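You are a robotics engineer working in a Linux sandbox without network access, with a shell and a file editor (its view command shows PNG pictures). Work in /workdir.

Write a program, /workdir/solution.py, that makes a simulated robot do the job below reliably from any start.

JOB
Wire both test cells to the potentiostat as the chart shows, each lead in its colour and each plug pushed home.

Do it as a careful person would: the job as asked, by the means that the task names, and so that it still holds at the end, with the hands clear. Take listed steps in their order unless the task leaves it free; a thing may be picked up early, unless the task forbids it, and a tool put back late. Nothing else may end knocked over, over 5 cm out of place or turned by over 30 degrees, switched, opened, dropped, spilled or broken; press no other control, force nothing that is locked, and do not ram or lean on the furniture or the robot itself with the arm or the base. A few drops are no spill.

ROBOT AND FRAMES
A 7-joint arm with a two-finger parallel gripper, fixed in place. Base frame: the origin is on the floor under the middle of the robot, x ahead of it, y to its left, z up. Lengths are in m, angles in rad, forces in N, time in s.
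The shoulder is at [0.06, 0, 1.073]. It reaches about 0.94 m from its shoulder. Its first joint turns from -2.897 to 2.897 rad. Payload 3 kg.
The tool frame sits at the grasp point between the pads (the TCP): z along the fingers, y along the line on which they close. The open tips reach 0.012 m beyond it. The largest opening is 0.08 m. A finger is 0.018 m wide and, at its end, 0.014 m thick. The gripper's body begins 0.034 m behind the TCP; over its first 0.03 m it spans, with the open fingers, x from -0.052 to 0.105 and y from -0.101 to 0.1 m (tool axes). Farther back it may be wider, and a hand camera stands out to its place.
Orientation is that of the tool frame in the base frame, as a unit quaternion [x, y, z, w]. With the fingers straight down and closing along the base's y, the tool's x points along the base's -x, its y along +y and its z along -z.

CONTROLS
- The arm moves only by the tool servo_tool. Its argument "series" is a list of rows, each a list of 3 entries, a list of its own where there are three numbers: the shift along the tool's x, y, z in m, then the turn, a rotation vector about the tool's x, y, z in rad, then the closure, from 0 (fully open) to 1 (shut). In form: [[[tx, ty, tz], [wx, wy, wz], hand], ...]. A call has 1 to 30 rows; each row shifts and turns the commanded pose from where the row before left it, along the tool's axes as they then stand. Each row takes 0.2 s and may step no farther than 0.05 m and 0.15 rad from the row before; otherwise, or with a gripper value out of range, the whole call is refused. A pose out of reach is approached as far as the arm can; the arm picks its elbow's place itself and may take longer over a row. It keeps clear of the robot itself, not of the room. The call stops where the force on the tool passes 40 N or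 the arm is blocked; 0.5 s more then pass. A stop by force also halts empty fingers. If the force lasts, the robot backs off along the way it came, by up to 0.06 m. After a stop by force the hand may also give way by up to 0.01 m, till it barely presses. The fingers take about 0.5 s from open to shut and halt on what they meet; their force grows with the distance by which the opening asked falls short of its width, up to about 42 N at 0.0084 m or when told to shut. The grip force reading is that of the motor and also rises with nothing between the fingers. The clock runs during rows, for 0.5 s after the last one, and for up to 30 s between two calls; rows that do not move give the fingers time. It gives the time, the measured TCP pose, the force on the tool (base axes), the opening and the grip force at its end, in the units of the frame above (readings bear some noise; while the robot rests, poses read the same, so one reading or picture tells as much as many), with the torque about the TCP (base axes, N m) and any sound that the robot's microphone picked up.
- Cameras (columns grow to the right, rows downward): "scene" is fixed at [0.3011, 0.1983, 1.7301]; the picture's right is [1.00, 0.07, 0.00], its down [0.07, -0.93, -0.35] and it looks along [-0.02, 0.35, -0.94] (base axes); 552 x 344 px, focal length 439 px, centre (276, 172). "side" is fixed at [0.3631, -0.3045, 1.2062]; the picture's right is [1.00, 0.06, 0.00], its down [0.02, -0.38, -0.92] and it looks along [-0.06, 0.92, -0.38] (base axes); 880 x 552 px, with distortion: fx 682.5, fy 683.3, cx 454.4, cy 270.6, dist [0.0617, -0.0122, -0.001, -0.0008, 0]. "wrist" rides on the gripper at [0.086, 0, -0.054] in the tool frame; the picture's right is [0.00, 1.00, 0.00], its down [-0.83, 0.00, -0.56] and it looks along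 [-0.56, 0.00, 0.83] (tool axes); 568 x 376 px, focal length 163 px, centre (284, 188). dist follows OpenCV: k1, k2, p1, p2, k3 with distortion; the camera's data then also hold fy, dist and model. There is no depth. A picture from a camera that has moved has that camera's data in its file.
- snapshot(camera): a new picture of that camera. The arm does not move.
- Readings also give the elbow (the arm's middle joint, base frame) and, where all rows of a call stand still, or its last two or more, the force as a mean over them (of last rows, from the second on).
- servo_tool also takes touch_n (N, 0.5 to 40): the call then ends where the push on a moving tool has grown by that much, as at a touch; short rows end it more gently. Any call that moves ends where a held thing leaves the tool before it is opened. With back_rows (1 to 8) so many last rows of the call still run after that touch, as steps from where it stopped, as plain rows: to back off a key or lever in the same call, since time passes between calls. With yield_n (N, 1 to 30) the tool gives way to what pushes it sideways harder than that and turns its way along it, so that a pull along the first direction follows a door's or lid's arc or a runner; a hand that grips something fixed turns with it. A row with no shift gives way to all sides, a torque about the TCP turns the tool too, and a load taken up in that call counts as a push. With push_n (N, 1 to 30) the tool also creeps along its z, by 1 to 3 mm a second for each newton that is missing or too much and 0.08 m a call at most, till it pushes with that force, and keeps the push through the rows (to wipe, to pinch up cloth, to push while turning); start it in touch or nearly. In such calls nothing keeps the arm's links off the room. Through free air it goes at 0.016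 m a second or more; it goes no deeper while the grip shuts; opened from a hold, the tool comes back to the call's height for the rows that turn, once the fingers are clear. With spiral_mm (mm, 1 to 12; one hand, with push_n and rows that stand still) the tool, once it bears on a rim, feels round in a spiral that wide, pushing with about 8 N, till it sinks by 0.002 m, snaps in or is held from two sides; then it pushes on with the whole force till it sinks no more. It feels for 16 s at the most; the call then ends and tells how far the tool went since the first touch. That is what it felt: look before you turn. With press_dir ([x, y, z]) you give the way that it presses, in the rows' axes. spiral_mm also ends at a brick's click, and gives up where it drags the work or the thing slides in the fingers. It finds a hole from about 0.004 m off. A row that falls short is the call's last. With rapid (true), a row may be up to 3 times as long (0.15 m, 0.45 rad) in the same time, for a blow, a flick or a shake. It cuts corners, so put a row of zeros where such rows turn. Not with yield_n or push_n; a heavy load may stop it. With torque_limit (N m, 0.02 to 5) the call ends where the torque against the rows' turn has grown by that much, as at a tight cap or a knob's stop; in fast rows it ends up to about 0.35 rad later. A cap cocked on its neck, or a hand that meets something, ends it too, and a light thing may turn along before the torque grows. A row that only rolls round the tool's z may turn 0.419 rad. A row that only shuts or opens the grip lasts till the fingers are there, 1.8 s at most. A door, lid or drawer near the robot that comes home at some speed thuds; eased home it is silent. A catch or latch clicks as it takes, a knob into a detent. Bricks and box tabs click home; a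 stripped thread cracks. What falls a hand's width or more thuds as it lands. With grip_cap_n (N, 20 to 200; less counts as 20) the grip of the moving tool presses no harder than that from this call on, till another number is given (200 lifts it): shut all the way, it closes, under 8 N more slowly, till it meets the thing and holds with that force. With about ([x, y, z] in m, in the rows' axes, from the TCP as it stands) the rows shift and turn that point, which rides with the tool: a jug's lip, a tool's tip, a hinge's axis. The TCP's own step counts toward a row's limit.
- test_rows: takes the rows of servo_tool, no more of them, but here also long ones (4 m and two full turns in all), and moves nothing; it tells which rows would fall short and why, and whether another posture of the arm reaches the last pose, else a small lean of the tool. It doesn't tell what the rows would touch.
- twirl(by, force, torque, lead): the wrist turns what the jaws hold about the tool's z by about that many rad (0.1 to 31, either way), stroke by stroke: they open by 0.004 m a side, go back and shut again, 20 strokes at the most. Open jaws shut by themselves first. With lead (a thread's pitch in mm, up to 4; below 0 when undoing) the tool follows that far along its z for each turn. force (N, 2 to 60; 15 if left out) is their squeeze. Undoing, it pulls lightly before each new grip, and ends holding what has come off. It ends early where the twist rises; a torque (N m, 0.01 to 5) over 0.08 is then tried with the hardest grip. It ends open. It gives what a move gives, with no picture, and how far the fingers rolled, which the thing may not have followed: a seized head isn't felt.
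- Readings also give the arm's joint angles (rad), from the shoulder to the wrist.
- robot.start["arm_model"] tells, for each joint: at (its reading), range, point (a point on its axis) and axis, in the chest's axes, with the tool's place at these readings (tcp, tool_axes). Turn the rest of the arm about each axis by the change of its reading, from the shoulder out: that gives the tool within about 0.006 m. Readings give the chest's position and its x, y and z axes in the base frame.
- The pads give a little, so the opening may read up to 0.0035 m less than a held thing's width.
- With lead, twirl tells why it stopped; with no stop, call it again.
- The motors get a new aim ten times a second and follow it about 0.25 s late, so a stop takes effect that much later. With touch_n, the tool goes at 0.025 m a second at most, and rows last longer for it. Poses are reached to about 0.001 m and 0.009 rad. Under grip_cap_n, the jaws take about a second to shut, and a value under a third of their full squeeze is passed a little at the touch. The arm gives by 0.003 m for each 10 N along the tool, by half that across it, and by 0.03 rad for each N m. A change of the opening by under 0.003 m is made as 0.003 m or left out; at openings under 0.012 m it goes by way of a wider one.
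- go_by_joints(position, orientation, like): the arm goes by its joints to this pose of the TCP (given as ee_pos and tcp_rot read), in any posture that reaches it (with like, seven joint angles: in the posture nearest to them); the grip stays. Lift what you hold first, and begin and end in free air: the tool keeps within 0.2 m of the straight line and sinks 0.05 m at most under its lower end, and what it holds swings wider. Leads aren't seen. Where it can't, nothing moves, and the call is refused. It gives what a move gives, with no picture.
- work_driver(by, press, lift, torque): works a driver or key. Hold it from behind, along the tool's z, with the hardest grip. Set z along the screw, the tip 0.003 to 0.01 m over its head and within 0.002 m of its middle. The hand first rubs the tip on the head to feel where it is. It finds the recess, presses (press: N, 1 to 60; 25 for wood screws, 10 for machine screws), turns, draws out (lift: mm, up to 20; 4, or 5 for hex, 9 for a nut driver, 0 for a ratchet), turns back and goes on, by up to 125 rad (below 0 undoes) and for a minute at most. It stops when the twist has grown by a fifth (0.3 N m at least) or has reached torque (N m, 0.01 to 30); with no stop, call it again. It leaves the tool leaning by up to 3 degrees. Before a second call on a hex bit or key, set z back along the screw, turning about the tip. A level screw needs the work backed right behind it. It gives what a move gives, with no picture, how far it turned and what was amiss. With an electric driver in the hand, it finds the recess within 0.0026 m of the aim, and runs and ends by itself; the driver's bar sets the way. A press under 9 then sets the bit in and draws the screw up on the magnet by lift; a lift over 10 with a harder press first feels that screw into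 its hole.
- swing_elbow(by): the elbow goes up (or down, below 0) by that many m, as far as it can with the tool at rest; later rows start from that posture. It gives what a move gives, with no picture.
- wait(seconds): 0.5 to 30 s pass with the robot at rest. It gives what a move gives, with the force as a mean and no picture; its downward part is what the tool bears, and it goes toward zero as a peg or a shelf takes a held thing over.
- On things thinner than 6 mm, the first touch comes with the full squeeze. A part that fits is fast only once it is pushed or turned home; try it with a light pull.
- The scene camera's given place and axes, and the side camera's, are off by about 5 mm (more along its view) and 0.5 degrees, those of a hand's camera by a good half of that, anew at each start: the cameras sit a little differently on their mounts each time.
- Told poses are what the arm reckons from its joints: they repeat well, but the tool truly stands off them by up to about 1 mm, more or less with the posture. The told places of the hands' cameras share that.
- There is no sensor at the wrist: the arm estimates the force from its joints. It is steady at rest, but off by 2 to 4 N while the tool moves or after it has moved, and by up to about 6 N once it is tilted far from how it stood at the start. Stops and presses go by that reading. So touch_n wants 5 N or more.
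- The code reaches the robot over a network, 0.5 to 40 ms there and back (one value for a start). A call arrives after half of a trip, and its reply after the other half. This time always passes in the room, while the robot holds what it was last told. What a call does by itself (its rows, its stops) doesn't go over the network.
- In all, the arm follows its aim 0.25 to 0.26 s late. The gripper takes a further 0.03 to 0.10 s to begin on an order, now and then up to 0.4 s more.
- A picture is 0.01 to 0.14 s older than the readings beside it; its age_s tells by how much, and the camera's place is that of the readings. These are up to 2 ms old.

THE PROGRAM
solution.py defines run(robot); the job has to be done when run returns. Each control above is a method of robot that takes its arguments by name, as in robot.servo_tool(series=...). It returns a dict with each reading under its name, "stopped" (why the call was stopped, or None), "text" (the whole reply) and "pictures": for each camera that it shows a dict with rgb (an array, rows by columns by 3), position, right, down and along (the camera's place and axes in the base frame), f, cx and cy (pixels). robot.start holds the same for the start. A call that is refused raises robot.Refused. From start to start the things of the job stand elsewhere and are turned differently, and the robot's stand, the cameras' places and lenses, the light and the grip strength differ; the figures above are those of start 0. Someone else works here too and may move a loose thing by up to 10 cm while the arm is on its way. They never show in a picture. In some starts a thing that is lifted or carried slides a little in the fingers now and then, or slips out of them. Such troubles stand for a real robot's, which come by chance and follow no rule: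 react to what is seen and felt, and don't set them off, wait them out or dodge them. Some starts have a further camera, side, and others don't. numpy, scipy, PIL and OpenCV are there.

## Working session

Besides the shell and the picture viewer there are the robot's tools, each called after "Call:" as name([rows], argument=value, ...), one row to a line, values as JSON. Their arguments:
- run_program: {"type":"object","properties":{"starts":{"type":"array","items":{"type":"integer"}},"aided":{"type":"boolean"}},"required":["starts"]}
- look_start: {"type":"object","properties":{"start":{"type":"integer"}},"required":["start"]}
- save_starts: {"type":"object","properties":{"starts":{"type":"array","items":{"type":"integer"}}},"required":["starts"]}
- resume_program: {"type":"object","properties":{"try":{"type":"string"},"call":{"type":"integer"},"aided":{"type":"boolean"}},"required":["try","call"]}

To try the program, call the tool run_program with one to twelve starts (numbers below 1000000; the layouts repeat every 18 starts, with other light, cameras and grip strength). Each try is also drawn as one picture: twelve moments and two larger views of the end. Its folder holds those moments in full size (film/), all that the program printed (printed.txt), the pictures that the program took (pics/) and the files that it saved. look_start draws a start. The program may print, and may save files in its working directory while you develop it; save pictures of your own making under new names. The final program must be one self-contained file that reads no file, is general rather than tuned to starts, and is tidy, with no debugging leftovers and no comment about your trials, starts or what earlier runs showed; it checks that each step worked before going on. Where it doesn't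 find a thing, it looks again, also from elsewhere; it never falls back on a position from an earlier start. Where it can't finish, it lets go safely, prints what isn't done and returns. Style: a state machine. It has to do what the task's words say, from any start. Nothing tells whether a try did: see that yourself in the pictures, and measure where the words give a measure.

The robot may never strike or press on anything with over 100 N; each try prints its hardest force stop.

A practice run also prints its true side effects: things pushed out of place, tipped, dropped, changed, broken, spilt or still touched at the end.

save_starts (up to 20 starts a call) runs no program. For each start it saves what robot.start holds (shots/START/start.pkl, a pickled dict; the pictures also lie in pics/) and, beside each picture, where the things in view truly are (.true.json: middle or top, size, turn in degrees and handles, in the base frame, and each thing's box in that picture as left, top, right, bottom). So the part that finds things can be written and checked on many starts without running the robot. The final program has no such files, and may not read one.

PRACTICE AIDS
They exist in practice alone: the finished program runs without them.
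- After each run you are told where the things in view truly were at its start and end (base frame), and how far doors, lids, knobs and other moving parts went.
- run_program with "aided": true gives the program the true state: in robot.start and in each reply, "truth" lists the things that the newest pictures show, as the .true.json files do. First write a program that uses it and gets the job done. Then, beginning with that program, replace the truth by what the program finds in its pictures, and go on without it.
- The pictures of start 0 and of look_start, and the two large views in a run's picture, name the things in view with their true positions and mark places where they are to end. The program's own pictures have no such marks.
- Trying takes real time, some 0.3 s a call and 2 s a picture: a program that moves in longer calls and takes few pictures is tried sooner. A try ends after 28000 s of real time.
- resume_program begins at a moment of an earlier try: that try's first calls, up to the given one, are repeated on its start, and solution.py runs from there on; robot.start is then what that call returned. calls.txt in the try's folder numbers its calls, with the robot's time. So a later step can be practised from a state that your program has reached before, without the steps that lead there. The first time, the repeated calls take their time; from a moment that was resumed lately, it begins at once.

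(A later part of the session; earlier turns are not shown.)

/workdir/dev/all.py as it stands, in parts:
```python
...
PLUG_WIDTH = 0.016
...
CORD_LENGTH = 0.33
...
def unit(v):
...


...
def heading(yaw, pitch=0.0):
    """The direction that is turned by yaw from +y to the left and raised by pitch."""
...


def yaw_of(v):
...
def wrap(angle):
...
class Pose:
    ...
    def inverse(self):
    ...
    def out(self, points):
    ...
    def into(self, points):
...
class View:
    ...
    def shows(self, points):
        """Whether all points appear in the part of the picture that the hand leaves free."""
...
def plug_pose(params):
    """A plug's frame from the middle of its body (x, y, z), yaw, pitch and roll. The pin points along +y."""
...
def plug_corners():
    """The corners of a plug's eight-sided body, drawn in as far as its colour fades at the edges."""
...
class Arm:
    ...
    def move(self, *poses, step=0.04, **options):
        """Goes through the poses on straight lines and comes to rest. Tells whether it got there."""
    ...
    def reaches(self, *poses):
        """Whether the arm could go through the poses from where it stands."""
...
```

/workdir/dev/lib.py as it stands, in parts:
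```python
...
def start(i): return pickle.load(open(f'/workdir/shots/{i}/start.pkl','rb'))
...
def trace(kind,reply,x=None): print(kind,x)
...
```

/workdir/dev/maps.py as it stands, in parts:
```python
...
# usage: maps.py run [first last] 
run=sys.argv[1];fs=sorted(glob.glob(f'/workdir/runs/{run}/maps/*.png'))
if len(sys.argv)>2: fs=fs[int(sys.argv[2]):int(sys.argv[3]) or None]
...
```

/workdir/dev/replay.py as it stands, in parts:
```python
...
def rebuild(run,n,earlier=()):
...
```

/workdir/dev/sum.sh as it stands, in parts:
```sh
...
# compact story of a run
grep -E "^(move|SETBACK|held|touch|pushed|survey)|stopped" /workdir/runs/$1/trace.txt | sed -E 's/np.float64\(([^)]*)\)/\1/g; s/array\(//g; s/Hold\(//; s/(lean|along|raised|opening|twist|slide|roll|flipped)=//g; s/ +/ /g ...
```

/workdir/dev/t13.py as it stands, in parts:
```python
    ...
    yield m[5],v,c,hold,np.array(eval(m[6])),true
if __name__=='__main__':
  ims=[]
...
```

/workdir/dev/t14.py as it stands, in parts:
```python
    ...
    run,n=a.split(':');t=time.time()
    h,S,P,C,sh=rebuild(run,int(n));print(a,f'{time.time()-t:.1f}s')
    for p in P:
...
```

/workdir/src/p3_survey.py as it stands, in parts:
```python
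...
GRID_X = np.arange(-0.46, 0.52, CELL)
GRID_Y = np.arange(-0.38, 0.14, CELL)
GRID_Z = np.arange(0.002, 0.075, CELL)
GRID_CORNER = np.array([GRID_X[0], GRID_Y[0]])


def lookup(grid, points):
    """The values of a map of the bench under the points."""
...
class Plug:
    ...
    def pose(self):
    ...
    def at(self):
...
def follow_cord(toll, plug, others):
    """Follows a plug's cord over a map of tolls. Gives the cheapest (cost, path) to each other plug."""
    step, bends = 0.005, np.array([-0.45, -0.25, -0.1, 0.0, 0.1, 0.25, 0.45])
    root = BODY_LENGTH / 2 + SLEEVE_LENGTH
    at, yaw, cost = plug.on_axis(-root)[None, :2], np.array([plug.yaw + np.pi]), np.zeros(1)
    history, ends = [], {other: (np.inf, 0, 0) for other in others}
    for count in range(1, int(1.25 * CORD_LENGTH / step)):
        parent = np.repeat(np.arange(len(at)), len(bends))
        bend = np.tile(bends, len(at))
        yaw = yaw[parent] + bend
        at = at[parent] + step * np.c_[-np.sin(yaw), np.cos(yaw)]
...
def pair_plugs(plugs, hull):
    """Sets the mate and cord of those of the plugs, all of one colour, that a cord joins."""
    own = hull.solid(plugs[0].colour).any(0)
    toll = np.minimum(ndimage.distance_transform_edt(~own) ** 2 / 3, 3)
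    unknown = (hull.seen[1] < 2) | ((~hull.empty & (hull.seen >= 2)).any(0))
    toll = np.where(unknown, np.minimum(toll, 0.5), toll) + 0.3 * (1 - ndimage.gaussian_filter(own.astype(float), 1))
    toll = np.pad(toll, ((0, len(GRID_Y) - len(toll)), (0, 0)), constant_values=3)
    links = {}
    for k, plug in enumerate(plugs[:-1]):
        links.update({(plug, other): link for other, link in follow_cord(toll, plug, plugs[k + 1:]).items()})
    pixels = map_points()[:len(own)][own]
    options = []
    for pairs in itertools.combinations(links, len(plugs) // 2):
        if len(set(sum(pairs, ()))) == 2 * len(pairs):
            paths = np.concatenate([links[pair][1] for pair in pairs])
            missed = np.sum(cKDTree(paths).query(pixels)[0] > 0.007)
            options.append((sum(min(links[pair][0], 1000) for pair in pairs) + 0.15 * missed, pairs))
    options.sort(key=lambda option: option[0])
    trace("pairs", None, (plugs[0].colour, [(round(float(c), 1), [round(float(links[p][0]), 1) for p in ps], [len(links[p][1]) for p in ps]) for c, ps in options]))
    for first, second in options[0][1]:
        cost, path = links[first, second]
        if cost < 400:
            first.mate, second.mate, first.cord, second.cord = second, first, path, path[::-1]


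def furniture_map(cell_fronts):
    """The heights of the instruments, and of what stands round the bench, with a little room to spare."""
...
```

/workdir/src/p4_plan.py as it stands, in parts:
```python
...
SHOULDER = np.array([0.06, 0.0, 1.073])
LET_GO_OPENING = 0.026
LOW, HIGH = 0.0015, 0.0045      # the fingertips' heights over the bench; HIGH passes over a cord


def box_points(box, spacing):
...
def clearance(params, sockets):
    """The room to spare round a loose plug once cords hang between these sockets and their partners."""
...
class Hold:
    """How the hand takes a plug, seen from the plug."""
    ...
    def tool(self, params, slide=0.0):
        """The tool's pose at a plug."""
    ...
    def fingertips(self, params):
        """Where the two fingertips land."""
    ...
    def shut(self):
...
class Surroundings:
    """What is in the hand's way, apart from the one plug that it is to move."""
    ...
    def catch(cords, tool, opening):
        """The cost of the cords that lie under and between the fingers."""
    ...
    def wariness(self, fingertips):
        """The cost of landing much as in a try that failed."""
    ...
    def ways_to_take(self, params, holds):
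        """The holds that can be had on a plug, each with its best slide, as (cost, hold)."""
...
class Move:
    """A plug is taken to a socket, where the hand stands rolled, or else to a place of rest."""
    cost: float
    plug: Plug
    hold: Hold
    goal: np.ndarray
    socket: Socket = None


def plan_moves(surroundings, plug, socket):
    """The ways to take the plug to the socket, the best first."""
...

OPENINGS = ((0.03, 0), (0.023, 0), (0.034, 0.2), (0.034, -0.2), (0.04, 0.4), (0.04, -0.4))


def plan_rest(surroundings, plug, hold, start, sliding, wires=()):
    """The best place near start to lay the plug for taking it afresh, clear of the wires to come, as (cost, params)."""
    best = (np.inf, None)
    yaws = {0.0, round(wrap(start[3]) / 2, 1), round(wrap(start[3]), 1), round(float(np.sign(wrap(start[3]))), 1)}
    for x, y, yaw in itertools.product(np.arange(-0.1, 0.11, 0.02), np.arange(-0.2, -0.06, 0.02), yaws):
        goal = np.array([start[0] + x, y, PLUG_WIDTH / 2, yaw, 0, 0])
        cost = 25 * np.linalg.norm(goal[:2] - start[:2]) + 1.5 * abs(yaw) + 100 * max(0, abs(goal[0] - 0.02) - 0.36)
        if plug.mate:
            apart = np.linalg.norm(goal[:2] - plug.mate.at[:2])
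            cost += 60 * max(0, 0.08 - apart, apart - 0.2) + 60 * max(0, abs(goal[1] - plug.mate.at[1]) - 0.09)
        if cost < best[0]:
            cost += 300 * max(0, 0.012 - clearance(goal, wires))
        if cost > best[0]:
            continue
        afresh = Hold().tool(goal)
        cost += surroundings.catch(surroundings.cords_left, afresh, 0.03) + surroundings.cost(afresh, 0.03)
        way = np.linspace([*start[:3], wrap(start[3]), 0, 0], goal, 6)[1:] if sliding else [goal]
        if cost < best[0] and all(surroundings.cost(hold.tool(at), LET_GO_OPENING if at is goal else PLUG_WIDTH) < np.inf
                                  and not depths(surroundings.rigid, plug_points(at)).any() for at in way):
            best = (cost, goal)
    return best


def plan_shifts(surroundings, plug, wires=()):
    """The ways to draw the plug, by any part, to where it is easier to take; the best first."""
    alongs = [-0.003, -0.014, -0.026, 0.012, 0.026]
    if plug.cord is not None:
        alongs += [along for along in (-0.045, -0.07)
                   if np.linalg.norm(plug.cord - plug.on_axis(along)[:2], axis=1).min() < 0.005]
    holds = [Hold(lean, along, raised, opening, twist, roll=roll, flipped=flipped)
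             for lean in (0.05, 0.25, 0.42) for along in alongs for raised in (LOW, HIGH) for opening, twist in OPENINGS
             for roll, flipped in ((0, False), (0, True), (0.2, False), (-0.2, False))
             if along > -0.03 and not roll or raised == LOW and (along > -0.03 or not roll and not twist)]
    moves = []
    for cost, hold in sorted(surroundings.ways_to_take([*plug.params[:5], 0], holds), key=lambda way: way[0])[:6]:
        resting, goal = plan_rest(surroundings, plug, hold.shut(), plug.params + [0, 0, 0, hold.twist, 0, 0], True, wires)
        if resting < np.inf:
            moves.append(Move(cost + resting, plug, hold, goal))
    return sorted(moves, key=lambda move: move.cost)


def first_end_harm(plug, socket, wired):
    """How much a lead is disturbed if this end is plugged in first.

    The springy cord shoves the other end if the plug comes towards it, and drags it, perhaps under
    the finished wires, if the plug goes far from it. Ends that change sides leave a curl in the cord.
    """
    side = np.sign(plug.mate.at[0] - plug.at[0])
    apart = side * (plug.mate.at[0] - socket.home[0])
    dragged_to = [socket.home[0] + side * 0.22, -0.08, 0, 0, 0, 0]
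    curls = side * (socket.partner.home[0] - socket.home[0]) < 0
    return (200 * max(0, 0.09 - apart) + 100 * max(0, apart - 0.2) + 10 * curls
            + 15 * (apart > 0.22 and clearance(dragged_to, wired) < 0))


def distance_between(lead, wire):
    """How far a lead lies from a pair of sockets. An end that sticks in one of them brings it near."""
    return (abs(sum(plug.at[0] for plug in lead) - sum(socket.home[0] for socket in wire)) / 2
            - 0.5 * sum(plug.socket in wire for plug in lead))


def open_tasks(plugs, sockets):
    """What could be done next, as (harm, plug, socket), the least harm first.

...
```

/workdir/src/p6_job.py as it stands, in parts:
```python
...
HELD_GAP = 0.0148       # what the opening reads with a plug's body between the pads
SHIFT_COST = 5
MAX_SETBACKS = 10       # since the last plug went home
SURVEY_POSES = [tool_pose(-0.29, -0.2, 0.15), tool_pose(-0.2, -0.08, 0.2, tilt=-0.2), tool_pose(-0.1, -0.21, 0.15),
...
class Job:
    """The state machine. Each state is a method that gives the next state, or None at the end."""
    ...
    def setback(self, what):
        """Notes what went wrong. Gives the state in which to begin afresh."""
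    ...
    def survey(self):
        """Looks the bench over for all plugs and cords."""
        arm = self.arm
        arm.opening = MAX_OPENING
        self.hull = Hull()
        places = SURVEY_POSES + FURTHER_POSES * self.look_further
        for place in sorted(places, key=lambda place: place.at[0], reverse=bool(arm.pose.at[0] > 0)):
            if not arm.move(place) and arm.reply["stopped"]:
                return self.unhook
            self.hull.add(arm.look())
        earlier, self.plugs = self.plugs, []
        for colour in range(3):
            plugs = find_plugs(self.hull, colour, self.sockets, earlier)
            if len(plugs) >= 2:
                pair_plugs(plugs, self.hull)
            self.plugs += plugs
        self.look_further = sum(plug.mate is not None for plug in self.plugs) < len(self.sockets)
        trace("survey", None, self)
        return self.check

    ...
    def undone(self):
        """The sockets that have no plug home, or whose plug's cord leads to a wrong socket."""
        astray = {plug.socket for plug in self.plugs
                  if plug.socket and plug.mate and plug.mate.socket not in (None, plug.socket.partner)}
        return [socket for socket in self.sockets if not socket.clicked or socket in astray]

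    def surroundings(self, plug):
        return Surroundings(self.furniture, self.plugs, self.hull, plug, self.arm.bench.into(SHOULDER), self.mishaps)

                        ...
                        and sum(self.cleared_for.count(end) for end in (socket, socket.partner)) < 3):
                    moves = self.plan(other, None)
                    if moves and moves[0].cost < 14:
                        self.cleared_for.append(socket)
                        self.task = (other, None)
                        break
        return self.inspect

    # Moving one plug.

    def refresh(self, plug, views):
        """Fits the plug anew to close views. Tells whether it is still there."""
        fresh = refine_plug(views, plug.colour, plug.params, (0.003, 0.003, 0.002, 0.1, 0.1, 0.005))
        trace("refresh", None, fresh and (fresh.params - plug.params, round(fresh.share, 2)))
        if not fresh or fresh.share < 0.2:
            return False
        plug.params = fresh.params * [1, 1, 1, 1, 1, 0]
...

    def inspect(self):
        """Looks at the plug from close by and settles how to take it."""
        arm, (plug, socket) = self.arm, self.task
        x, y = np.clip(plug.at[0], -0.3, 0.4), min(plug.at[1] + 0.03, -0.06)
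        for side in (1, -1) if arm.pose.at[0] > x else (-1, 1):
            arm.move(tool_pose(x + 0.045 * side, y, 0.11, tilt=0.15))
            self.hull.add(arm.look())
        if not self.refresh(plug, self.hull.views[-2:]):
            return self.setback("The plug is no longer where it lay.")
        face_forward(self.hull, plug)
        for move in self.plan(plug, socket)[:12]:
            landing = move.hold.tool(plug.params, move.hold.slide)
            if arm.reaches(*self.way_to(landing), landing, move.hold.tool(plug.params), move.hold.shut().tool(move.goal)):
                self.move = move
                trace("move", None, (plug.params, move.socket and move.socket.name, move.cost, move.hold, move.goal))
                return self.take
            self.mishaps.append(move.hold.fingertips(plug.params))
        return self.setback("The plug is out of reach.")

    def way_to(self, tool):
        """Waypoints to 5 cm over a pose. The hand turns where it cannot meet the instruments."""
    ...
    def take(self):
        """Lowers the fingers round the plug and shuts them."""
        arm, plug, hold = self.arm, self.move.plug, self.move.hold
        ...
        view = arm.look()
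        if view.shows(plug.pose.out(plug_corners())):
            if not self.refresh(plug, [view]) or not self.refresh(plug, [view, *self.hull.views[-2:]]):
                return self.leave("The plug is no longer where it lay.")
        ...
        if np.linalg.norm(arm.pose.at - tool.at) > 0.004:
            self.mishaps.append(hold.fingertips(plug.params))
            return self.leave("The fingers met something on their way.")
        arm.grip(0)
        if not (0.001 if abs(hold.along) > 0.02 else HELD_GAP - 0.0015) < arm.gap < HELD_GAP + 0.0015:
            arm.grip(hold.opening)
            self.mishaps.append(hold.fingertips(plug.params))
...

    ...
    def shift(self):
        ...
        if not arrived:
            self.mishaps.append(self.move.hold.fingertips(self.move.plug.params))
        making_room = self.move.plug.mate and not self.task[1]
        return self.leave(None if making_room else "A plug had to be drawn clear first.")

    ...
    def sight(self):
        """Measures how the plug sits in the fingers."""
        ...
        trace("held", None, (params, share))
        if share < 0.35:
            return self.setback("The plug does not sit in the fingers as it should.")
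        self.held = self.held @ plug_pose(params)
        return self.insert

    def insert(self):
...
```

View /workdir/dev/a.png

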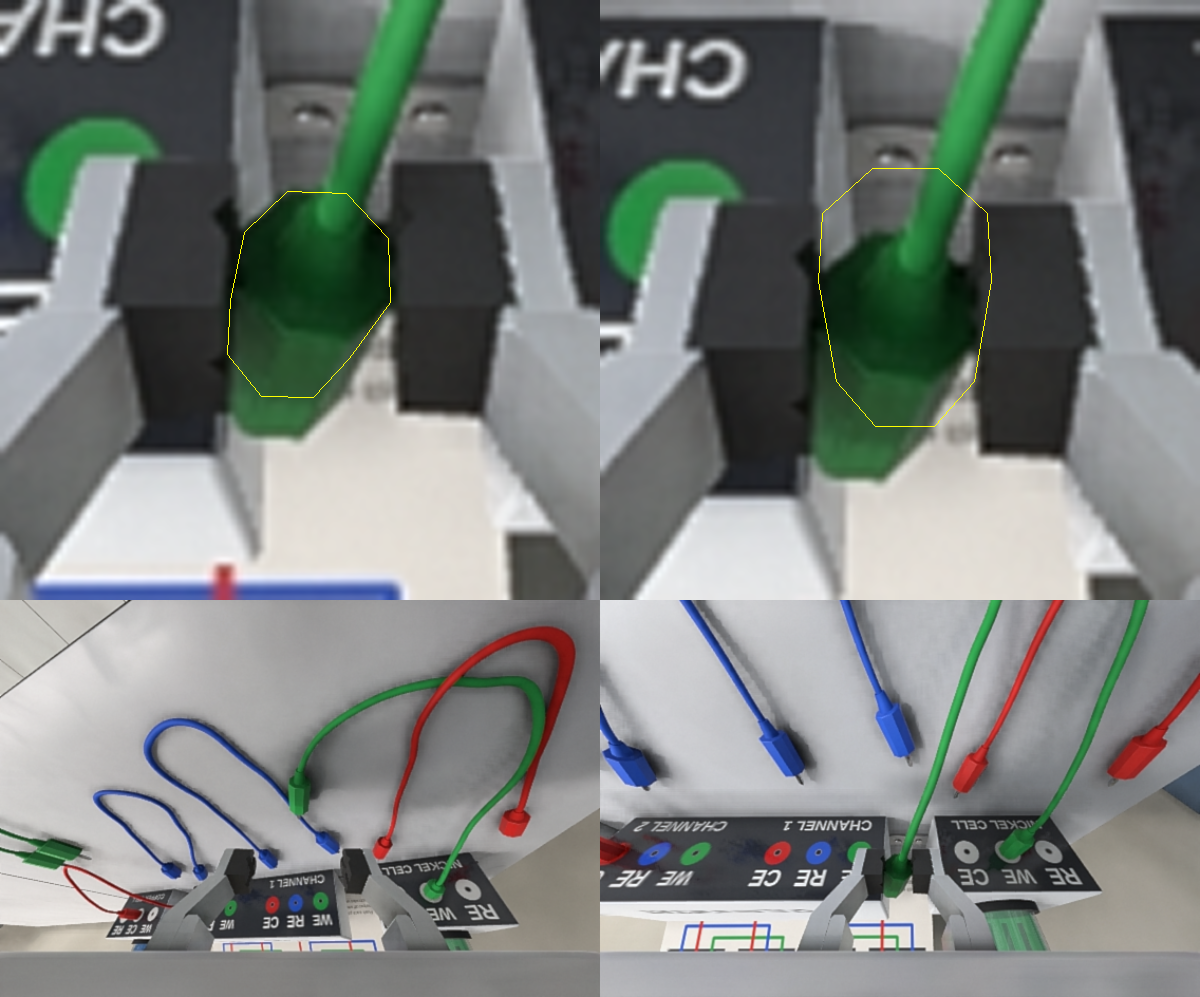

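```bash
cd /workdir && sed -n '/survey \[230\]/,/survey \[283\]/p' runs/010_start8/trace.txt | grep -E "^(survey|harm|task|move|STATE make)|plug 2" | sed -E 's/np.float64\(([^)]*)\)/\1/g; s/array\(//g; s/Hold\(//; s/(lean|along|raised|opening|twist|slide|roll|flipped)=//g; s/ +/ /g' | cut -c1-220; sed -n '/survey \[404\]/,/survey \[420\]/p' runs/010_start8/trace.txt | grep -E "^(survey|harm|task|move|STATE make|test)|plug 2" | sed -E 's/np.float64\(([^)]*)\)/\1/g; s/array\(//g; s/Hold\(//; s/(lean|along|raised|opening|twist|slide|roll|flipped)=//g; s/ +/ /g' | cut -c1-220
```

```text
survey [230] real 763
 plug 2 [-0.3039 -0.0155 0.0453 0.0068 -0.0065 -0.2265] 0.84 blue socket 1
 plug 2 [-0.0787 -0.014 0.046 -0.037 0.052 0.0007] 0.57 blue socket 5
 plug 2 [ 0.0839 -0.0642 0.0087 0.873 -0.0681 0.0033] 0.82 None
 plug 2 [ 0.0377 -0.0949 0.0089 0.7971 -0.0537 0.0037] 0.8 None
harm 11.9
task ([ 0.0839, -0.0642, 0.0087, 0.873 , -0.0681, 0.0033]), 'blue socket 12', (19.55, 0.42, -0.026, 0.0015, 0.034, -0.2, 0.0, 0.2, False), [ 0.1039, -0.16 , 0.008 , 0. , 0. , 0. ])))
harm 16.3
task ([-0.2575, -0.1434, 0.009 , 1.1705, -0.1081, 0.0013]), 'red socket 3', (6.1, 0.35, -0.003, 0.0015, 0.023, 0, 0.03, 0.0, False), [-0.2246, -0.0151, 0.045 , 0. , 0. , 0. ])))
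harm 17.2
task ([ 0.2865, -0.117 , 0.0079, -0.5851, -0.0397, -0.0039]), 'green socket 10', (1.79, 0.25, -0.003, 0.0015, 0.03, 0, 0.0, 0.0, False), [ 0.2244, -0.0151, 0.0451, 0. , 0. , 0. ])))
STATE make_room
task ([ 0.0377, -0.0949, 0.0089, 0.7971, -0.0537, 0.0037]), None, (2.8, 0.25, -0.003, 0.0015, 0.03, 0, 0.0, -0.2, False), [ 0.0177, -0.12 , 0.008 , 0. , 0. , 0. ])))
task ([ 0.0368, -0.0949, 0.008 , 0.7893, 0. , 0. ]), None, (2.46, 0.25, -0.003, 0.0015, 0.03, 0, 0.0, -0.2, False), [ 0.0168, -0.12 , 0.008 , 0. , 0. , 0. ])))
move ([ 0.0368, -0.0949, 0.008 , 0.7893, 0. , 0. ]), None, 2.462083055041157, 0.25, -0.003, 0.0015, 0.03, 0, 0.0, -0.2, False), [ 0.0168, -0.12 , 0.008 , 0. , 0. , 0. ]))
survey [254] real 834
 plug 2 [-0.3037 -0.0153 0.0452 0.0082 -0.0125 -0.121 ] 0.82 blue socket 1
 plug 2 [-0.0788 -0.014 0.0458 -0.0336 0.0605 -0.0222] 0.58 blue socket 5
 plug 2 [ 0.0827 -0.0624 0.0088 0.7594 -0.0534 0.0038] 0.81 None
 plug 2 [ 0.0212 -0.1177 0.0085 0.76 -0.0294 -0.0001] 0.77 None
harm 13.9
task ([ 0.0827, -0.0624, 0.0088, 0.7594, -0.0534, 0.0038]), 'blue socket 12', (15.47, 0.42, -0.026, 0.0015, 0.04, -0.4, 0.01, 0.2, False), [ 0.0627, -0.06 , 0.008 , 0. , 0. , 0. ])))
harm 16.3
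task ([-0.2576, -0.1434, 0.009 , 1.1645, -0.1175, 0.0016]), 'red socket 3', (6.37, 0.35, -0.003, 0.0045, 0.023, 0, 0.03, 0.0, False), [-0.2246, -0.0151, 0.045 , 0. , 0. , 0. ])))
harm 17.2
task ([ 0.2867, -0.117 , 0.0079, -0.578 , -0.0442, -0.0046]), 'green socket 10', (1.72, 0.25, -0.003, 0.0015, 0.03, 0, 0.0, 0.0, False), [ 0.2244, -0.0151, 0.0451, 0. , 0. , 0. ])))
STATE make_room
task ([ 0.2856, -0.1171, 0.008 , -0.5513, 0. , -0. ]), 'green socket 10', (1.64, 0.25, -0.007, 0.0015, 0.03, 0, 0.0, 0.0, False), [ 0.2244, -0.0151, 0.0451, 0. , 0. , 0. ])))
move ([ 0.2856, -0.1171, 0.008 , -0.5513, 0. , -0. ]), 'green socket 10', 1.6447411932051423, 0.25, -0.007, 0.0015, 0.03, 0, 0.0, 0.0, False), [ 0.2244, -0.0151, 0.0451, 0. , 0. , 0. ]))
survey [283] real 937
survey [404] real 1470
 plug 2 [-0.3035 -0.0154 0.0452 0.0057 -0.0159 -0.0229] 0.82 blue socket 1
 plug 2 [-0.0787 -0.0147 0.0459 -0.0169 0.0541 0.0355] 0.58 blue socket 5
 plug 2 [ 0.0801 -0.0147 0.0464 0.0428 0.0892 0.0059] 0.55 blue socket 8
 plug 2 [ 0.0874 -0.0408 0.0091 0.7646 -0.0189 0.0003] 0.6 None
harm -10
task ([ 0.0874, -0.0408, 0.0091, 0.7646, -0.0189, 0.0003]), 'blue socket 12', (35.91, 0.05, -0.045, 0.0015, 0.023, 0, 0.0, 0, False), [ 0.0074, -0.16 , 0.008 , 0. , 0. , 0. ])))
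STATE make_room
task ([ 0.0861, -0.04 , 0.008 , 0.7886, 0. , 0. ]), 'blue socket 12', [])
survey [420] real 1508
```

```bash
cd /workdir/dev && cat > maps2.py <<'E'
import sys,glob,cv2,numpy as np
# usage: maps2.py run... : all maps small, 4 per row
ims=[]
for run in sys.argv[1:]:
  for f in sorted(glob.glob(f'/workdir/runs/{run}/maps/*.png')):
    im=cv2.imread(f)[:300,20:900];im=cv2.resize(im,None,fx=.42,fy=.42,interpolation=cv2.INTER_AREA);cv2.putText(im,run[9:]+':'+f[-8:-4],(2,120),0,.4,(0,0,0),1);im[-1]=0;im[:,-1]=0;ims.append(im)
  while len(ims)%4: ims.append(ims[0]*0)
cv2.imwrite('/workdir/dev/a.png',np.vstack([np.hstack(ims[i:i+4]) for i in range(0,len(ims),4)]))
E
python maps2.py 010_start0 010_start5 010_start6 010_start7
```

```text
(no output)
```

View /workdir/dev/a.png

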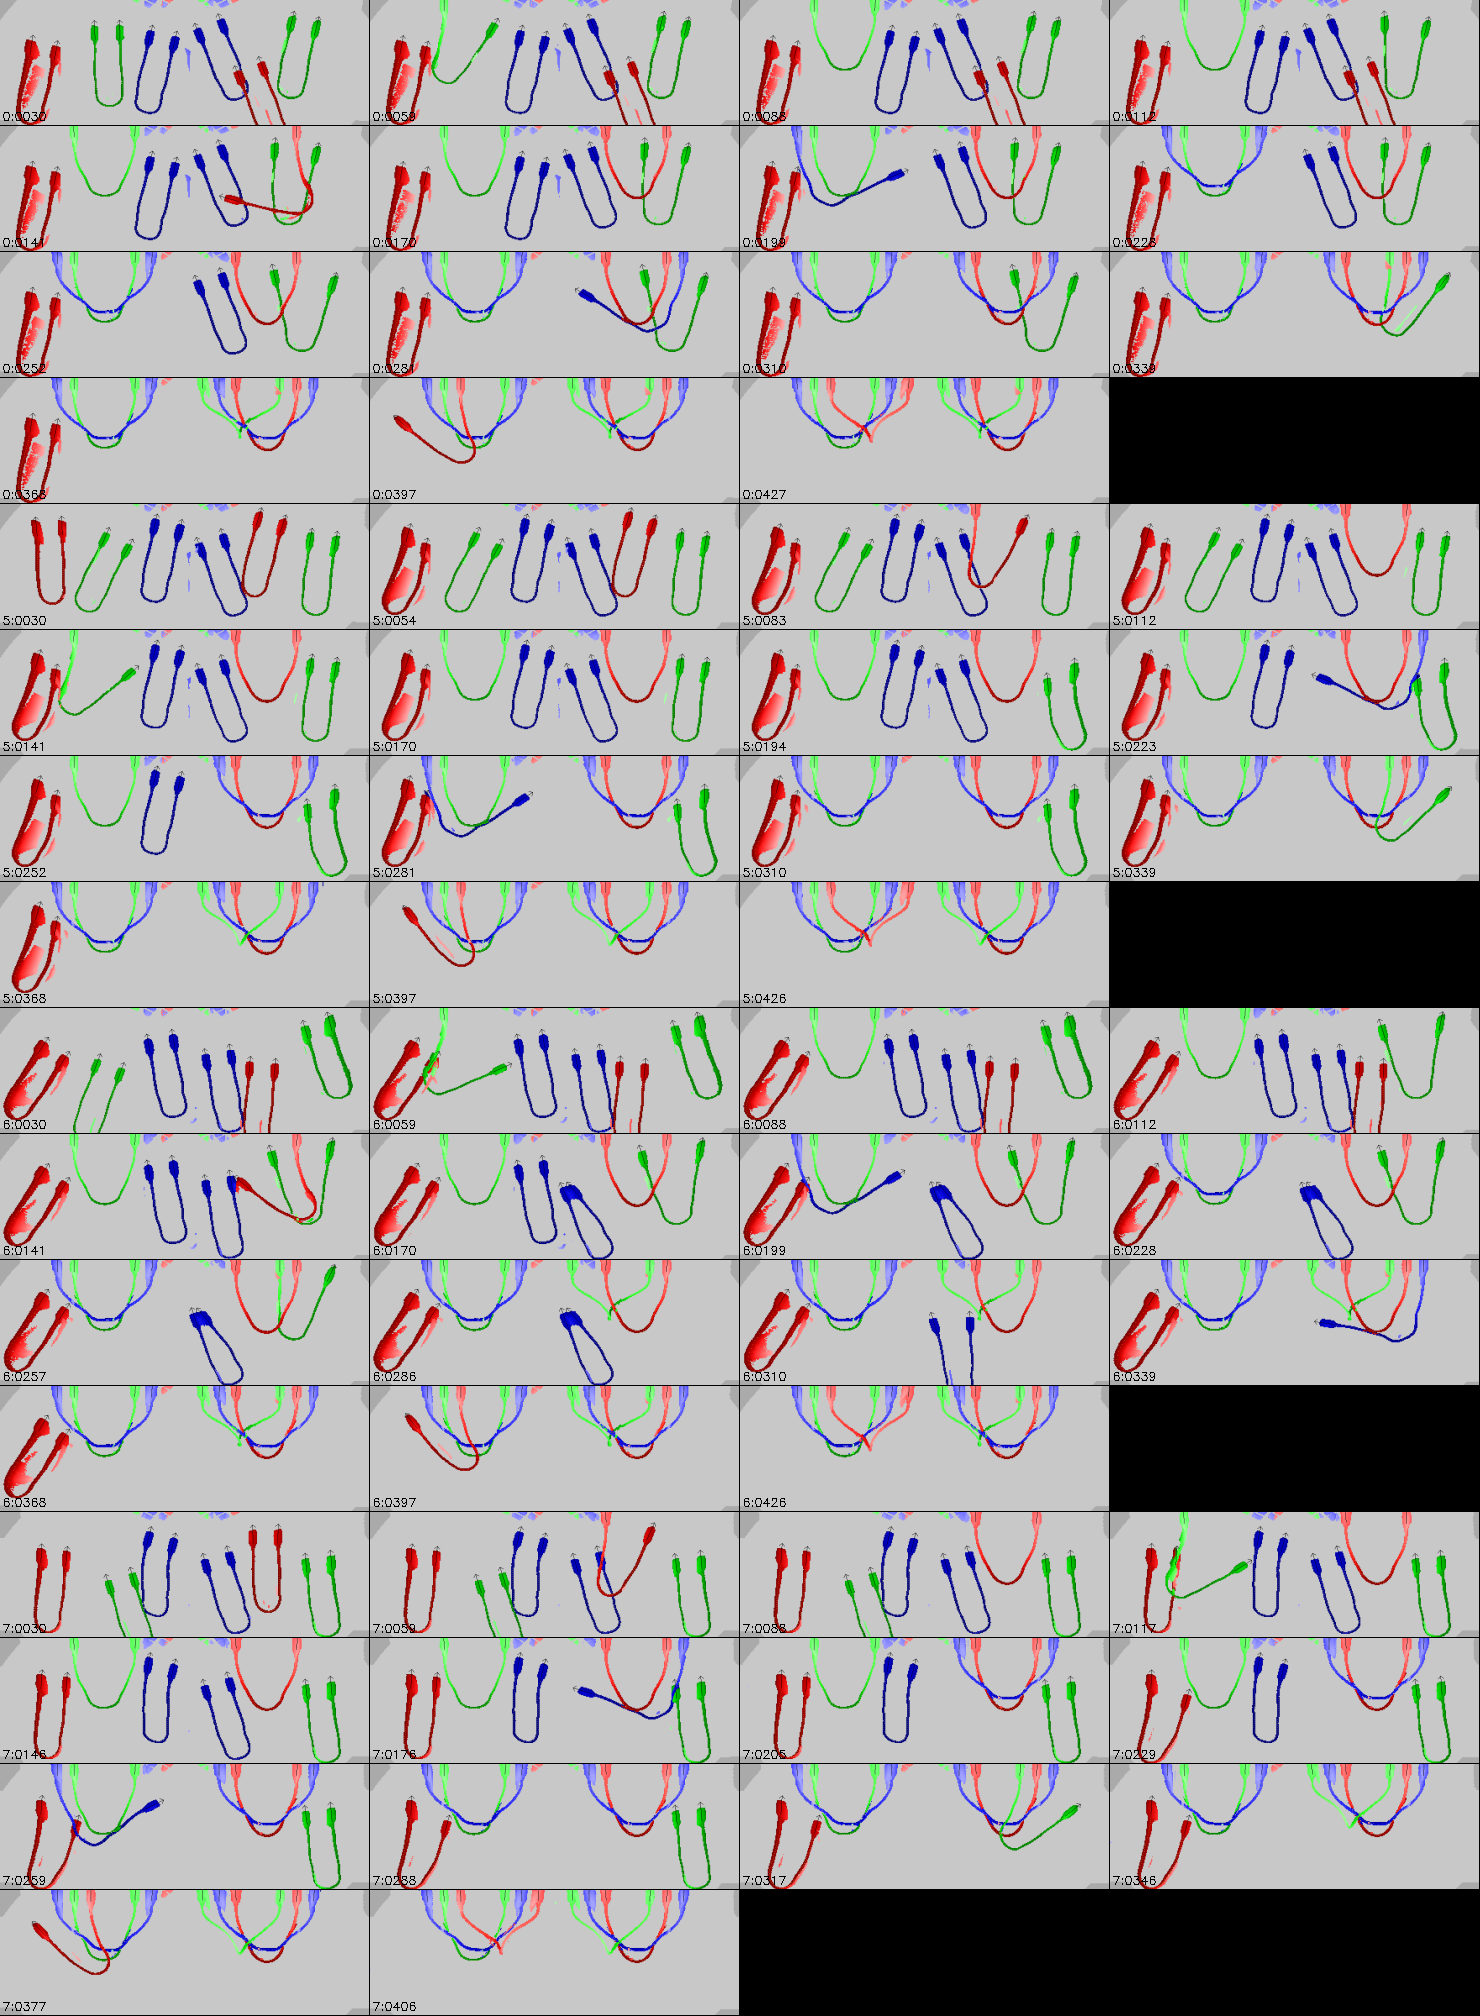

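```bash
cd /workdir && rm -rf src_010 && cp -r src src_010 && python - <<'E'
def sub(p,old,new,n=1):
    s=open(p).read();assert s.count(old)==n,(p,old,s.count(old));open(p,'w').write(s.replace(old,new))
p='src/p3_survey.py'
sub(p,'''    unknown = (hull.seen[1] < 2) | ((~hull.empty & (hull.seen >= 2)).any(0))
''','''    unknown = (hull.seen[1] < 2) | (~hull.empty & (hull.seen >= 2)).any(0) | (GRID_Y[:len(own), None] < BENCH_EDGE)
''')
sub(p,'''GRID_CORNER = np.array([GRID_X[0], GRID_Y[0]])
''','''GRID_CORNER = np.array([GRID_X[0], GRID_Y[0]])
BENCH_EDGE = -0.31      # cords may hang over it
CORD_STEP = 0.005
''')
sub(p,'''    step, bends = 0.005, np.array''','''    step, bends = CORD_STEP, np.array''')
sub(p,'''    """Sets the mate and cord of those of the plugs, all of one colour, that a cord joins."""''',
'''    """Sets the mate and cord of those of the plugs, all of one colour, that a cord joins.

    Once all four are found they are paired even where the cord was lost from sight.
    """''')
sub(p,'''            options.append((sum(min(links[pair][0], 1000) for pair in pairs) + 0.15 * missed, pairs))
''','''            costs = [min(links[a, b][0], 400 + 2000 * np.linalg.norm(a.at - b.at)) for a, b in pairs]
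            options.append((sum(costs) + 0.15 * missed, pairs))
''')
sub(p,'''        if cost < 400:
            first.mate, second.mate, first.cord, second.cord = second, first, path, path[::-1]
''','''        if cost < 400:
            first.cord, second.cord = path, path[::-1]
        if cost < 400 or len(plugs) == 4:
            first.mate, second.mate = second, first
''')
p='src/p4_plan.py'
sub(p,'''    """A plug is taken to a socket, where the hand stands rolled, or else to a place of rest."""
    cost: float
    plug: Plug
    hold: Hold
    goal: np.ndarray
    socket: Socket = None
''','''    """A plug is taken to a socket, where the hand may stand rolled, or else to a place of rest.

    For a tug, a spot on the cord stands in for the plug.
    """
    cost: float
    plug: Plug
    hold: Hold
    goal: np.ndarray
    socket: Socket = None
    tug: bool = False
''')
sub(p,'''OPENINGS = ((0.03, 0), (0.023, 0), (0.034, 0.2), (0.034, -0.2), (0.04, 0.4), (0.04, -0.4))


''','')
sub(p,'''LOW, HIGH = 0.0015, 0.0045      # the fingertips' heights over the bench; HIGH passes over a cord
''','''LOW, HIGH = 0.0015, 0.0045      # the fingertips' heights over the bench; HIGH passes over a cord
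OPENINGS = ((0.03, 0), (0.023, 0), (0.034, 0.2), (0.034, -0.2), (0.04, 0.4), (0.04, -0.4))     # each with a twist
''')
sub(p,'''        cost = 25 * np.linalg.norm(goal[:2] - start[:2]) + 1.5 * abs(yaw) + 100 * max(0, abs(goal[0] - 0.02) - 0.36)
''','''        length = np.linalg.norm(goal[:2] - start[:2])
        cost = 25 * length + 1.5 * abs(yaw) + 100 * max(0, abs(goal[0] - 0.02) - 0.36) + 30 * max(0, -0.16 - y)
        cost += 10 * (sliding and length + 0.03 * abs(wrap(yaw - start[3])) < 0.025)
''')
old=open(p).read();old=old[old.index('def plan_shifts'):old.index('def first_end_harm')]
sub(p,old,'''def plan_shifts(surroundings, plug, wires=()):
    """The ways to draw the plug, by any part, to where it is easier to take."""
    holds = [Hold(lean, along, raised, opening, twist, roll=roll, flipped=flipped)
             for lean in (0.05, 0.25, 0.42) for along in (-0.003, -0.014, -0.026, 0.012, 0.026)
             for raised in (LOW, HIGH) for opening, twist in OPENINGS
             for roll, flipped in ((0, False), (0, True), (0.2, False), (-0.2, False)) if not roll or raised == LOW]
    moves = []
    for cost, hold in sorted(surroundings.ways_to_take([*plug.params[:5], 0], holds), key=lambda way: way[0])[:6]:
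        resting, goal = plan_rest(surroundings, plug, hold.shut(), plug.params + [0, 0, 0, hold.twist, 0, 0], True, wires)
        if resting < np.inf:
            moves.append(Move(cost + resting, plug, hold, goal))
    return moves


def plan_tugs(surroundings, plug):
    """The ways to pull the plug away from the instruments by its cord."""
    moves = []
    for k in range(4, min(30, len(plug.cord) - 2), 2) if plug.cord is not None else ():
        yaw = yaw_of(plug.cord[k - 2] - plug.cord[k + 2])
        spot = np.r_[plug.cord[k], PLUG_WIDTH / 2, yaw, 0, 0]
        away = np.r_[-unit(heading(0) + 0.7 * heading(yaw)), 0, 0, 0]
        leash = CORD_LENGTH - k * CORD_STEP - 0.02 if plug.mate.socket else np.inf
        pulls = [pull for pull in np.arange(0.03, 0.085, 0.01) if (spot + pull * away)[1] > BENCH_EDGE + 0.03
                 and np.linalg.norm((spot + pull * away)[:2] - plug.cord[-1]) < leash]
        holds = [Hold(0.05, 0.0, 0.001, opening, twist, flipped=flipped) for flipped in (False, True)
                 for opening, twist in ((0.016, 0), (0.024, 0), (0.024, 0.4), (0.024, -0.4)) if pulls]
        for hold in holds:
            tools = [hold.tool(spot + pull * away) for pull in np.linspace(0, pulls[-1], 5)]
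            cost = (TUG_COST + 50 * (0.08 - pulls[-1]) + hold.cost + surroundings.wariness(hold.fingertips(spot))
                    + max(surroundings.cost(tool, hold.opening) for tool in tools)
                    + surroundings.catch(surroundings.cords_left, tools[0], hold.opening)
                    + 0.2 * sum(surroundings.catch(surroundings.cords_left, tool, 0.004) for tool in tools[1:]))
            if cost < np.inf:
                moves.append(Move(cost, Plug(plug.colour, spot, 0.0), hold,
                                  spot + pulls[-1] * away + [0, 0, 0, hold.twist, 0, 0], tug=True))
    return moves


def is_cramped(surroundings, plug):
    """Whether there is no easy way to take a plug."""
    holds = [Hold(lean, along, opening=opening, twist=twist)
             for lean in (0.25, 0.35) for along in (-0.003, -0.011) for opening, twist in OPENINGS]
    return all(cost > 9 for cost, _ in surroundings.ways_to_take([*plug.params[:5], 0], holds))


''')
sub(p,'''LET_GO_OPENING = 0.026
''','''LET_GO_OPENING = 0.026
SHIFT_COST, TUG_COST = 5, 4
''')
p='src/p6_job.py'
sub(p,'''SHIFT_COST = 5
''','')
sub(p,'''        self.look_further = sum(plug.mate is not None for plug in self.plugs) < len(self.sockets)
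''','''        self.look_further = sum(plug.cord is not None for plug in self.plugs) < len(self.sockets)
''')
sub(p,'''                  if plug.socket and plug.mate and plug.mate.socket not in (None, plug.socket.partner)}''',
'''                  if plug.socket and plug.cord is not None and plug.mate.socket not in (None, plug.socket.partner)}''')
s=open(p).read();old=s[s.index('    def surroundings(self, plug):'):s.index('    # Moving one plug.')]
sub(p,old,'''    def surroundings(self, plug, filled=()):
        """What is round a plug, or will be once further sockets are filled."""
        plugs = self.plugs + [Plug(socket.colour, socket.home, 0.0, socket) for socket in filled]
        return Surroundings(self.furniture, plugs, self.hull, plug, self.arm.bench.into(SHOULDER), self.mishaps)

    def plan(self, plug, socket):
        """The ways to take the plug to the socket or, if they are poor, to an easier place; the best first.

        With no socket, the plug is only to be got out of the way of the other colours' wires.
        """
        surroundings = self.surroundings(plug)
        moves = plan_moves(surroundings, plug, socket) if socket else []
        if not plug.socket and (not moves or moves[0].cost > SHIFT_COST + 3):
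            wires = [other for other in self.sockets if other.colour != plug.colour and not socket]
            detours = plan_shifts(surroundings, plug, wires)
            if plug.at[1] > -0.13 or not detours:
                detours += plan_tugs(surroundings, plug)
            moves += [replace(move, cost=move.cost + SHIFT_COST * bool(socket)) for move in detours]
        moves.sort(key=lambda move: move.cost)
        trace("task", None, (plug.params, socket and socket.name, moves and (round(moves[0].cost, 2), moves[0].hold, moves[0].goal, moves[0].tug)))
        return moves

    def hemmed_in(self, plug, socket):
        """The loose plugs that would be hard to take if a lead were begun with this plug and socket."""
        if not socket or plug.socket or plug.mate.socket:
            return []
        hemmed = []
        for other in self.plugs:
            filled = [socket] if other is plug.mate else [socket, socket.partner]
            covered = other is not plug.mate and clearance(other.params, [socket]) < 0
            near = other.at[1] > -0.11 and min(abs(end.home[0] - other.at[0]) for end in filled) < 0.11
            if other is not plug and not other.socket and (covered or near and is_cramped(self.surroundings(other, filled), other)):
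                hemmed.append(other)
        return hemmed

    def choose(self):
        """Picks the plug to move next."""
        least = np.inf
        for harm, plug, socket in open_tasks(self.plugs, self.sockets):
            if harm < least:
                harm += 3 * len(self.hemmed_in(plug, socket))
                trace("harm", None, (round(harm, 1), len(self.hemmed_in(plug, socket))))
                moves = self.plan(plug, socket) if harm < least else []
                if moves and harm + 0.4 * moves[0].cost < least:
                    least, self.task = harm + 0.4 * moves[0].cost, (plug, socket)
        return self.make_room if least < np.inf else self.setback("No plug can be taken as things lie.")

    def make_room(self):
        """Before a lead is begun, turns to any loose plug that it would hem in."""
        socket = self.task[1]
        for other in self.hemmed_in(*self.task):
            if self.cleared_for.count(socket) + self.cleared_for.count(socket.partner) < 4:
                moves = self.plan(other, None)
                if moves and moves[0].cost < 18:
                    self.cleared_for.append(socket)
                    self.task = (other, None)
                    break
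        return self.inspect

''')
sub(p,'''            landing = move.hold.tool(plug.params, move.hold.slide)
            if arm.reaches(*self.way_to(landing), landing, move.hold.tool(plug.params), move.hold.shut().tool(move.goal)):
                self.move = move
                trace("move", None, (plug.params, move.socket and move.socket.name, move.cost, move.hold, move.goal))
                return self.take
            self.mishaps.append(move.hold.fingertips(plug.params))
''','''            self.move, hold, params = move, move.hold, move.plug.params
            landing = hold.tool(params, hold.slide)
            if arm.reaches(*self.way_to(landing), landing, hold.tool(params), hold.shut().tool(move.goal)):
                trace("move", None, (params, move.socket and move.socket.name or move.tug and "TUG", move.cost, move.hold, move.goal))
                return self.take
            self.note_mishap()
''')
sub(p,'''    def inspect(self):
''','''    def note_mishap(self):
        self.mishaps.append(self.move.hold.fingertips(self.move.plug.params))

    def inspect(self):
''')
sub(p,'''            self.mishaps.append(hold.fingertips(plug.params))
''','''            self.note_mishap()
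''',2)
sub(p,'''            self.mishaps.append(self.move.hold.fingertips(self.move.plug.params))
        making_room = self.move.plug.mate and not self.task[1]
''','''            self.note_mishap()
        making_room = self.task[0].mate and not self.task[1]
''')
sub(p,'''        self.mishaps.append(self.move.hold.fingertips(self.move.plug.params))
        return self.setback("The plug caught''','''        self.note_mishap()
        return self.setback("The plug caught''')
sub(p,'''        if view.shows(plug.pose.out(plug_corners())):
''','''        if not self.move.tug and view.shows(plug.pose.out(plug_corners())):
''')
sub(p,'''        if not (0.001 if abs(hold.along) > 0.02 else HELD_GAP - 0.0015) < arm.gap < HELD_GAP + 0.0015:
''','''        on_body = not self.move.tug and abs(hold.along) < 0.02
        if not (HELD_GAP - 0.0015 if on_body else 0.0008) < arm.gap < HELD_GAP + 0.0015:
''')
sub(p,'''        if share < 0.35:
            return self.setback("The plug does not sit in the fingers as it should.")
        self.held = self.held @ plug_pose(params)
        return self.insert
''','''        if share > 0.35:
            self.held = self.held @ plug_pose(params)
            if -0.017 < self.held.inverse().at[1] < 0.004 and abs(params[4]) < 0.35:
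                return self.insert
        self.note_mishap()
        return self.setback("The plug does not sit in the fingers as it should.")
''')
E
cat > dev/t16.py <<'E'
# replay the choice after a survey: run:n ...
from replay import *
import lib,types
def short(kind,reply,x=None):
    if kind in('harm','task'):
        s=re.sub(r'np.float64\(([^)]*)\)',r'\1',str(x));s=re.sub(r'array\(|Hold\(|(lean|along|raised|opening|twist|slide|roll|flipped)=','',s);print('  ',kind,re.sub(r' +',' ',s)[:200])
lib.trace=short
def job_at(run,n):
    h,S,P,C,sh=rebuild(run,n)
    j=Job.__new__(Job);j.sockets=S;j.plugs=P;j.mishaps=[];j.cleared_for=[];j.furniture=F;j.hull=h;j.setbacks=0
    j.arm=types.SimpleNamespace(bench=h.views[0].bench)
    for p in P:
        if p.socket: p.socket.clicked=True
    j.held=None
    return j
if __name__=='__main__':
  for a in sys.argv[1:]:
    run,n=a.split(':');j=job_at(run,int(n));print(a);t=time.time()
    st=j.choose()
    if st.__name__=='make_room':
        print('  chosen',j.task[0].colour,j.task[0].at,j.task[1] and j.task[1].name);st();print('  ->',j.task[0].colour,j.task[0].at,j.task[1] and j.task[1].name,f'{time.time()-t:.1f}s')
E
cd dev; python t16.py 010_start8:{89,171,230,254,375,404} 010_start2:{30,54,734,549}
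```

```text
010_start8:89
   harm (0.3, 0)
   task ([ 0.173 , -0.0731, 0.0082, -0.452 , -0.0631, 0.0006]), 's9', (1.54, 0.25, -0.011, 0.0015, 0.03, 0, 0.0, 0.0, False), [ 0.12 , -0.015, 0.045, 0. , 0. , 0. ]), False))
   harm (0.3, 0)
   task ([ 0.2268, -0.0915, 0.0086, -0.5087, -0.0298, -0.0007]), 's11', (1.26, 0.25, -0.007, 0.0015, 0.03, 0, 0.0, 0.0, False), [ 0.265, -0.015, 0.045, 0. , 0. , 0. ]), False))
  chosen 0 [ 0.2268 -0.0915  0.0086] s11
  -> 0 [ 0.2268 -0.0915  0.0086] s11 1.2s
010_start8:171
   harm (15.0, 1)
   task ([ 0.0837, -0.0643, 0.0089, 0.875 , -0.0771, 0.0007]), 's12', (14.94, 0.05, 0.0, 0.001, 0.016, 0, 0.0, 0.0, False), [ 0.1945, -0.2631, 0.008 , 0. , 0. , 0. ]), True))
   harm (13.4, 0)
   task ([-0.0849, -0.1094, 0.0082, -0.1999, -0.0218, 0.0007]), 's1', (2.09, 0.45, -0.007, 0.0015, 0.03, 0, 0.0, 0.0, False), [-0.305, -0.015, 0.045, 0. , 0. , 0. ]), False))
  chosen 2 [-0.0849 -0.1094  0.0082] s1
  -> 2 [-0.0849 -0.1094  0.0082] s1 2.3s
010_start8:230
   harm (15.0, 1)
   task ([ 0.0839, -0.0643, 0.0087, 0.8726, -0.0654, 0.0007]), 's12', (16.55, 0.05, 0.0, 0.001, 0.016, 0, 0.0, 0.0, False), [ 0.1924, -0.2618, 0.008 , -0.0318, 0. , 0. ]), True))
   harm (16.3, 0)
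   task ([-0.2575, -0.1434, 0.0091, 1.1688, -0.1129, 0.0003]), 's3', (6.15, 0.35, -0.003, 0.0015, 0.023, 0, 0.03, 0.0, False), [-0.225, -0.015, 0.045, 0. , 0. , 0. ]), False))
   harm (23.2, 2)
  chosen 0 [-0.2575 -0.1434  0.0091] s3
  -> 0 [-0.2575 -0.1434  0.0091] s3 2.9s
010_start8:254
   harm (17.0, 1)
   task ([ 0.0828, -0.0625, 0.0088, 0.758 , -0.0466, 0.0006]), 's12', (11.68, 0.05, 0.0, 0.001, 0.016, 0, 0.0, 0.0, False), [ 0.1858, -0.2708, 0.008 , 0.0709, 0. , 0. ]), True))
   harm (16.3, 0)
   task ([-0.2576, -0.1434, 0.009 , 1.1647, -0.1134, 0.0003]), 's3', (6.37, 0.35, -0.003, 0.0045, 0.023, 0, 0.03, 0.0, False), [-0.225, -0.015, 0.045, 0. , 0. , 0. ]), False))
   harm (20.2, 1)
  chosen 0 [-0.2576 -0.1434  0.009 ] s3
  -> 0 [-0.2576 -0.1434  0.009 ] s3 2.6s
010_start8:375
   harm (14.0, 0)
   task ([ 0.0826, -0.0625, 0.009 , 0.7613, -0.0828, 0.0003]), 's12', (10.89, 0.05, 0.0, 0.001, 0.016, 0, 0.0, 0.0, False), [ 0.1838, -0.2708, 0.008 , 0.0138, 0. , 0. ]), True))
  chosen 2 [ 0.0826 -0.0625  0.009 ] s12
  -> 2 [ 0.0826 -0.0625  0.009 ] s12 2.1s
010_start8:404
   harm (-10, 0)
   task ([ 0.0874, -0.0408, 0.0091, 0.7646, -0.0189, 0.0003]), 's12', (15.05, 0.05, 0.0, 0.001, 0.016, 0, 0.0, 0.0, False), [ 0.1463, -0.2045, 0.008 , -0.3614, 0. , 0. ]), True))
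  chosen 2 [ 0.0874 -0.0408  0.0091] s12
  -> 2 [ 0.0874 -0.0408  0.0091] s12 0.4s
010_start2:30
   harm (6.2, 2)
   task ([-0.2263, -0.1172, 0.0086, -0.3498, -0.0502, 0.0007]), 's2', (1.21, 0.25, -0.011, 0.0015, 0.03, 0, 0.0, 0.0, False), [-0.265, -0.015, 0.045, 0. , 0. , 0. ]), False))
   harm (6.2, 2)
   task ([-0.1702, -0.1352, 0.0081, -0.366 , -0.0148, -0.0001]), 's4', (1.64, 0.25, -0.011, 0.0015, 0.03, 0, 0.0, 0.0, False), [-0.12 , -0.015, 0.045, 0. , 0. , 0. ]), False))
   harm (3.6, 1)
   task ([ 0.1776, -0.0684, 0.008 , 0.1912, -0.0295, -0.0003]), 's9', (3.64, 0.35, -0.007, 0.0015, 0.03, 0, 0.02, 0.0, False), [ 0.12 , -0.015, 0.045, 0. , 0. , 0. ]), False))
   harm (4.1, 1)
   task ([ 0.2362, -0.0551, 0.0079, 0.2151, -0.0148, -0.0002]), 's11', (3.45, 0.25, -0.011, 0.0015, 0.03, 0, -0.03, 0.0, False), [ 0.265, -0.015, 0.045, 0. , 0. , 0. ]), False))
   harm (12.9, 3)
  chosen 0 [ 0.1776 -0.0684  0.008 ] s9
   task ([ 0.1879, -0.17 , 0.0078, -0.3392, -0.0099, -0.0004]), None, (6.84, 0.05, -0.003, 0.0015, 0.023, 0, -0.05, 0, False), [ 0.1079, -0.16 , 0.008 , 0. , 0. , 0. ]), False))
  -> 1 [ 0.1879 -0.17    0.0078] None 4.8s
010_start2:54
   harm (3.4, 1)
   task ([-0.1931, -0.1189, 0.0083, -0.5499, 0.0148, 0.0003]), 's2', (13.27, 0.25, 0.026, 0.0015, 0.03, 0, 0.0, -0.2, False), [-0.2731, -0.14 , 0.008 , -0.3 , 0. , 0. ]), False))
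   harm (3.6, 1)
   task ([ 0.1779, -0.0682, 0.0077, 0.214 , -0.0139, -0.0002]), 's9', (3.67, 0.25, -0.007, 0.0015, 0.03, 0, 0.02, 0.0, False), [ 0.12 , -0.015, 0.045, 0. , 0. , 0. ]), False))
   harm (4.2, 1)
   task ([ 0.2365, -0.055 , 0.0077, 0.216 , -0.0103, -0.0002]), 's11', (3.38, 0.25, -0.011, 0.0015, 0.03, 0, -0.03, 0.0, False), [ 0.265, -0.015, 0.045, 0. , 0. , 0. ]), False))
   harm (6.8, 1)
   harm (12.9, 3)
  chosen 0 [ 0.1779 -0.0682  0.0077] s9
   task ([ 0.1881, -0.1699, 0.0075, -0.3367, -0.015 , -0.0003]), None, (6.94, 0.25, -0.003, 0.0015, 0.034, -0.2, -0.05, 0, False), [ 0.1081, -0.16 , 0.008 , 0. , 0. , 0. ]), False))
  -> 1 [ 0.1881 -0.1699  0.0075] None 6.3s
010_start2:734
   harm (2.2, 0)
   task ([ 0.1674, -0.1891, 0.0077, -0.0628, -0.0178, -0.0014]), 's7', (2.58, 0.25, -0.007, 0.0015, 0.023, 0, 0.0, 0.0, False), [ 0.04 , -0.015, 0.045, 0. , 0. , 0. ]), False))
  chosen 1 [ 0.1674 -0.1891  0.0077] s7
  -> 1 [ 0.1674 -0.1891  0.0077] s7 0.1s
010_start2:549
   harm (-10, 0)
   task ([ 0.0765, -0.0792, 0.008 , 1.0165, 0.0077, 0.0005]), 's8', (11.4, 0.25, -0.003, 0.0015, 0.034, -0.2, 0.0, -0.2, False), [ 0.1765, -0.1 , 0.008 , 0. , 0. , 0. ]), False))
  chosen 2 [ 0.0765 -0.0792  0.008 ] s8
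  -> 2 [ 0.0765 -0.0792  0.008 ] s8 1.4s
```

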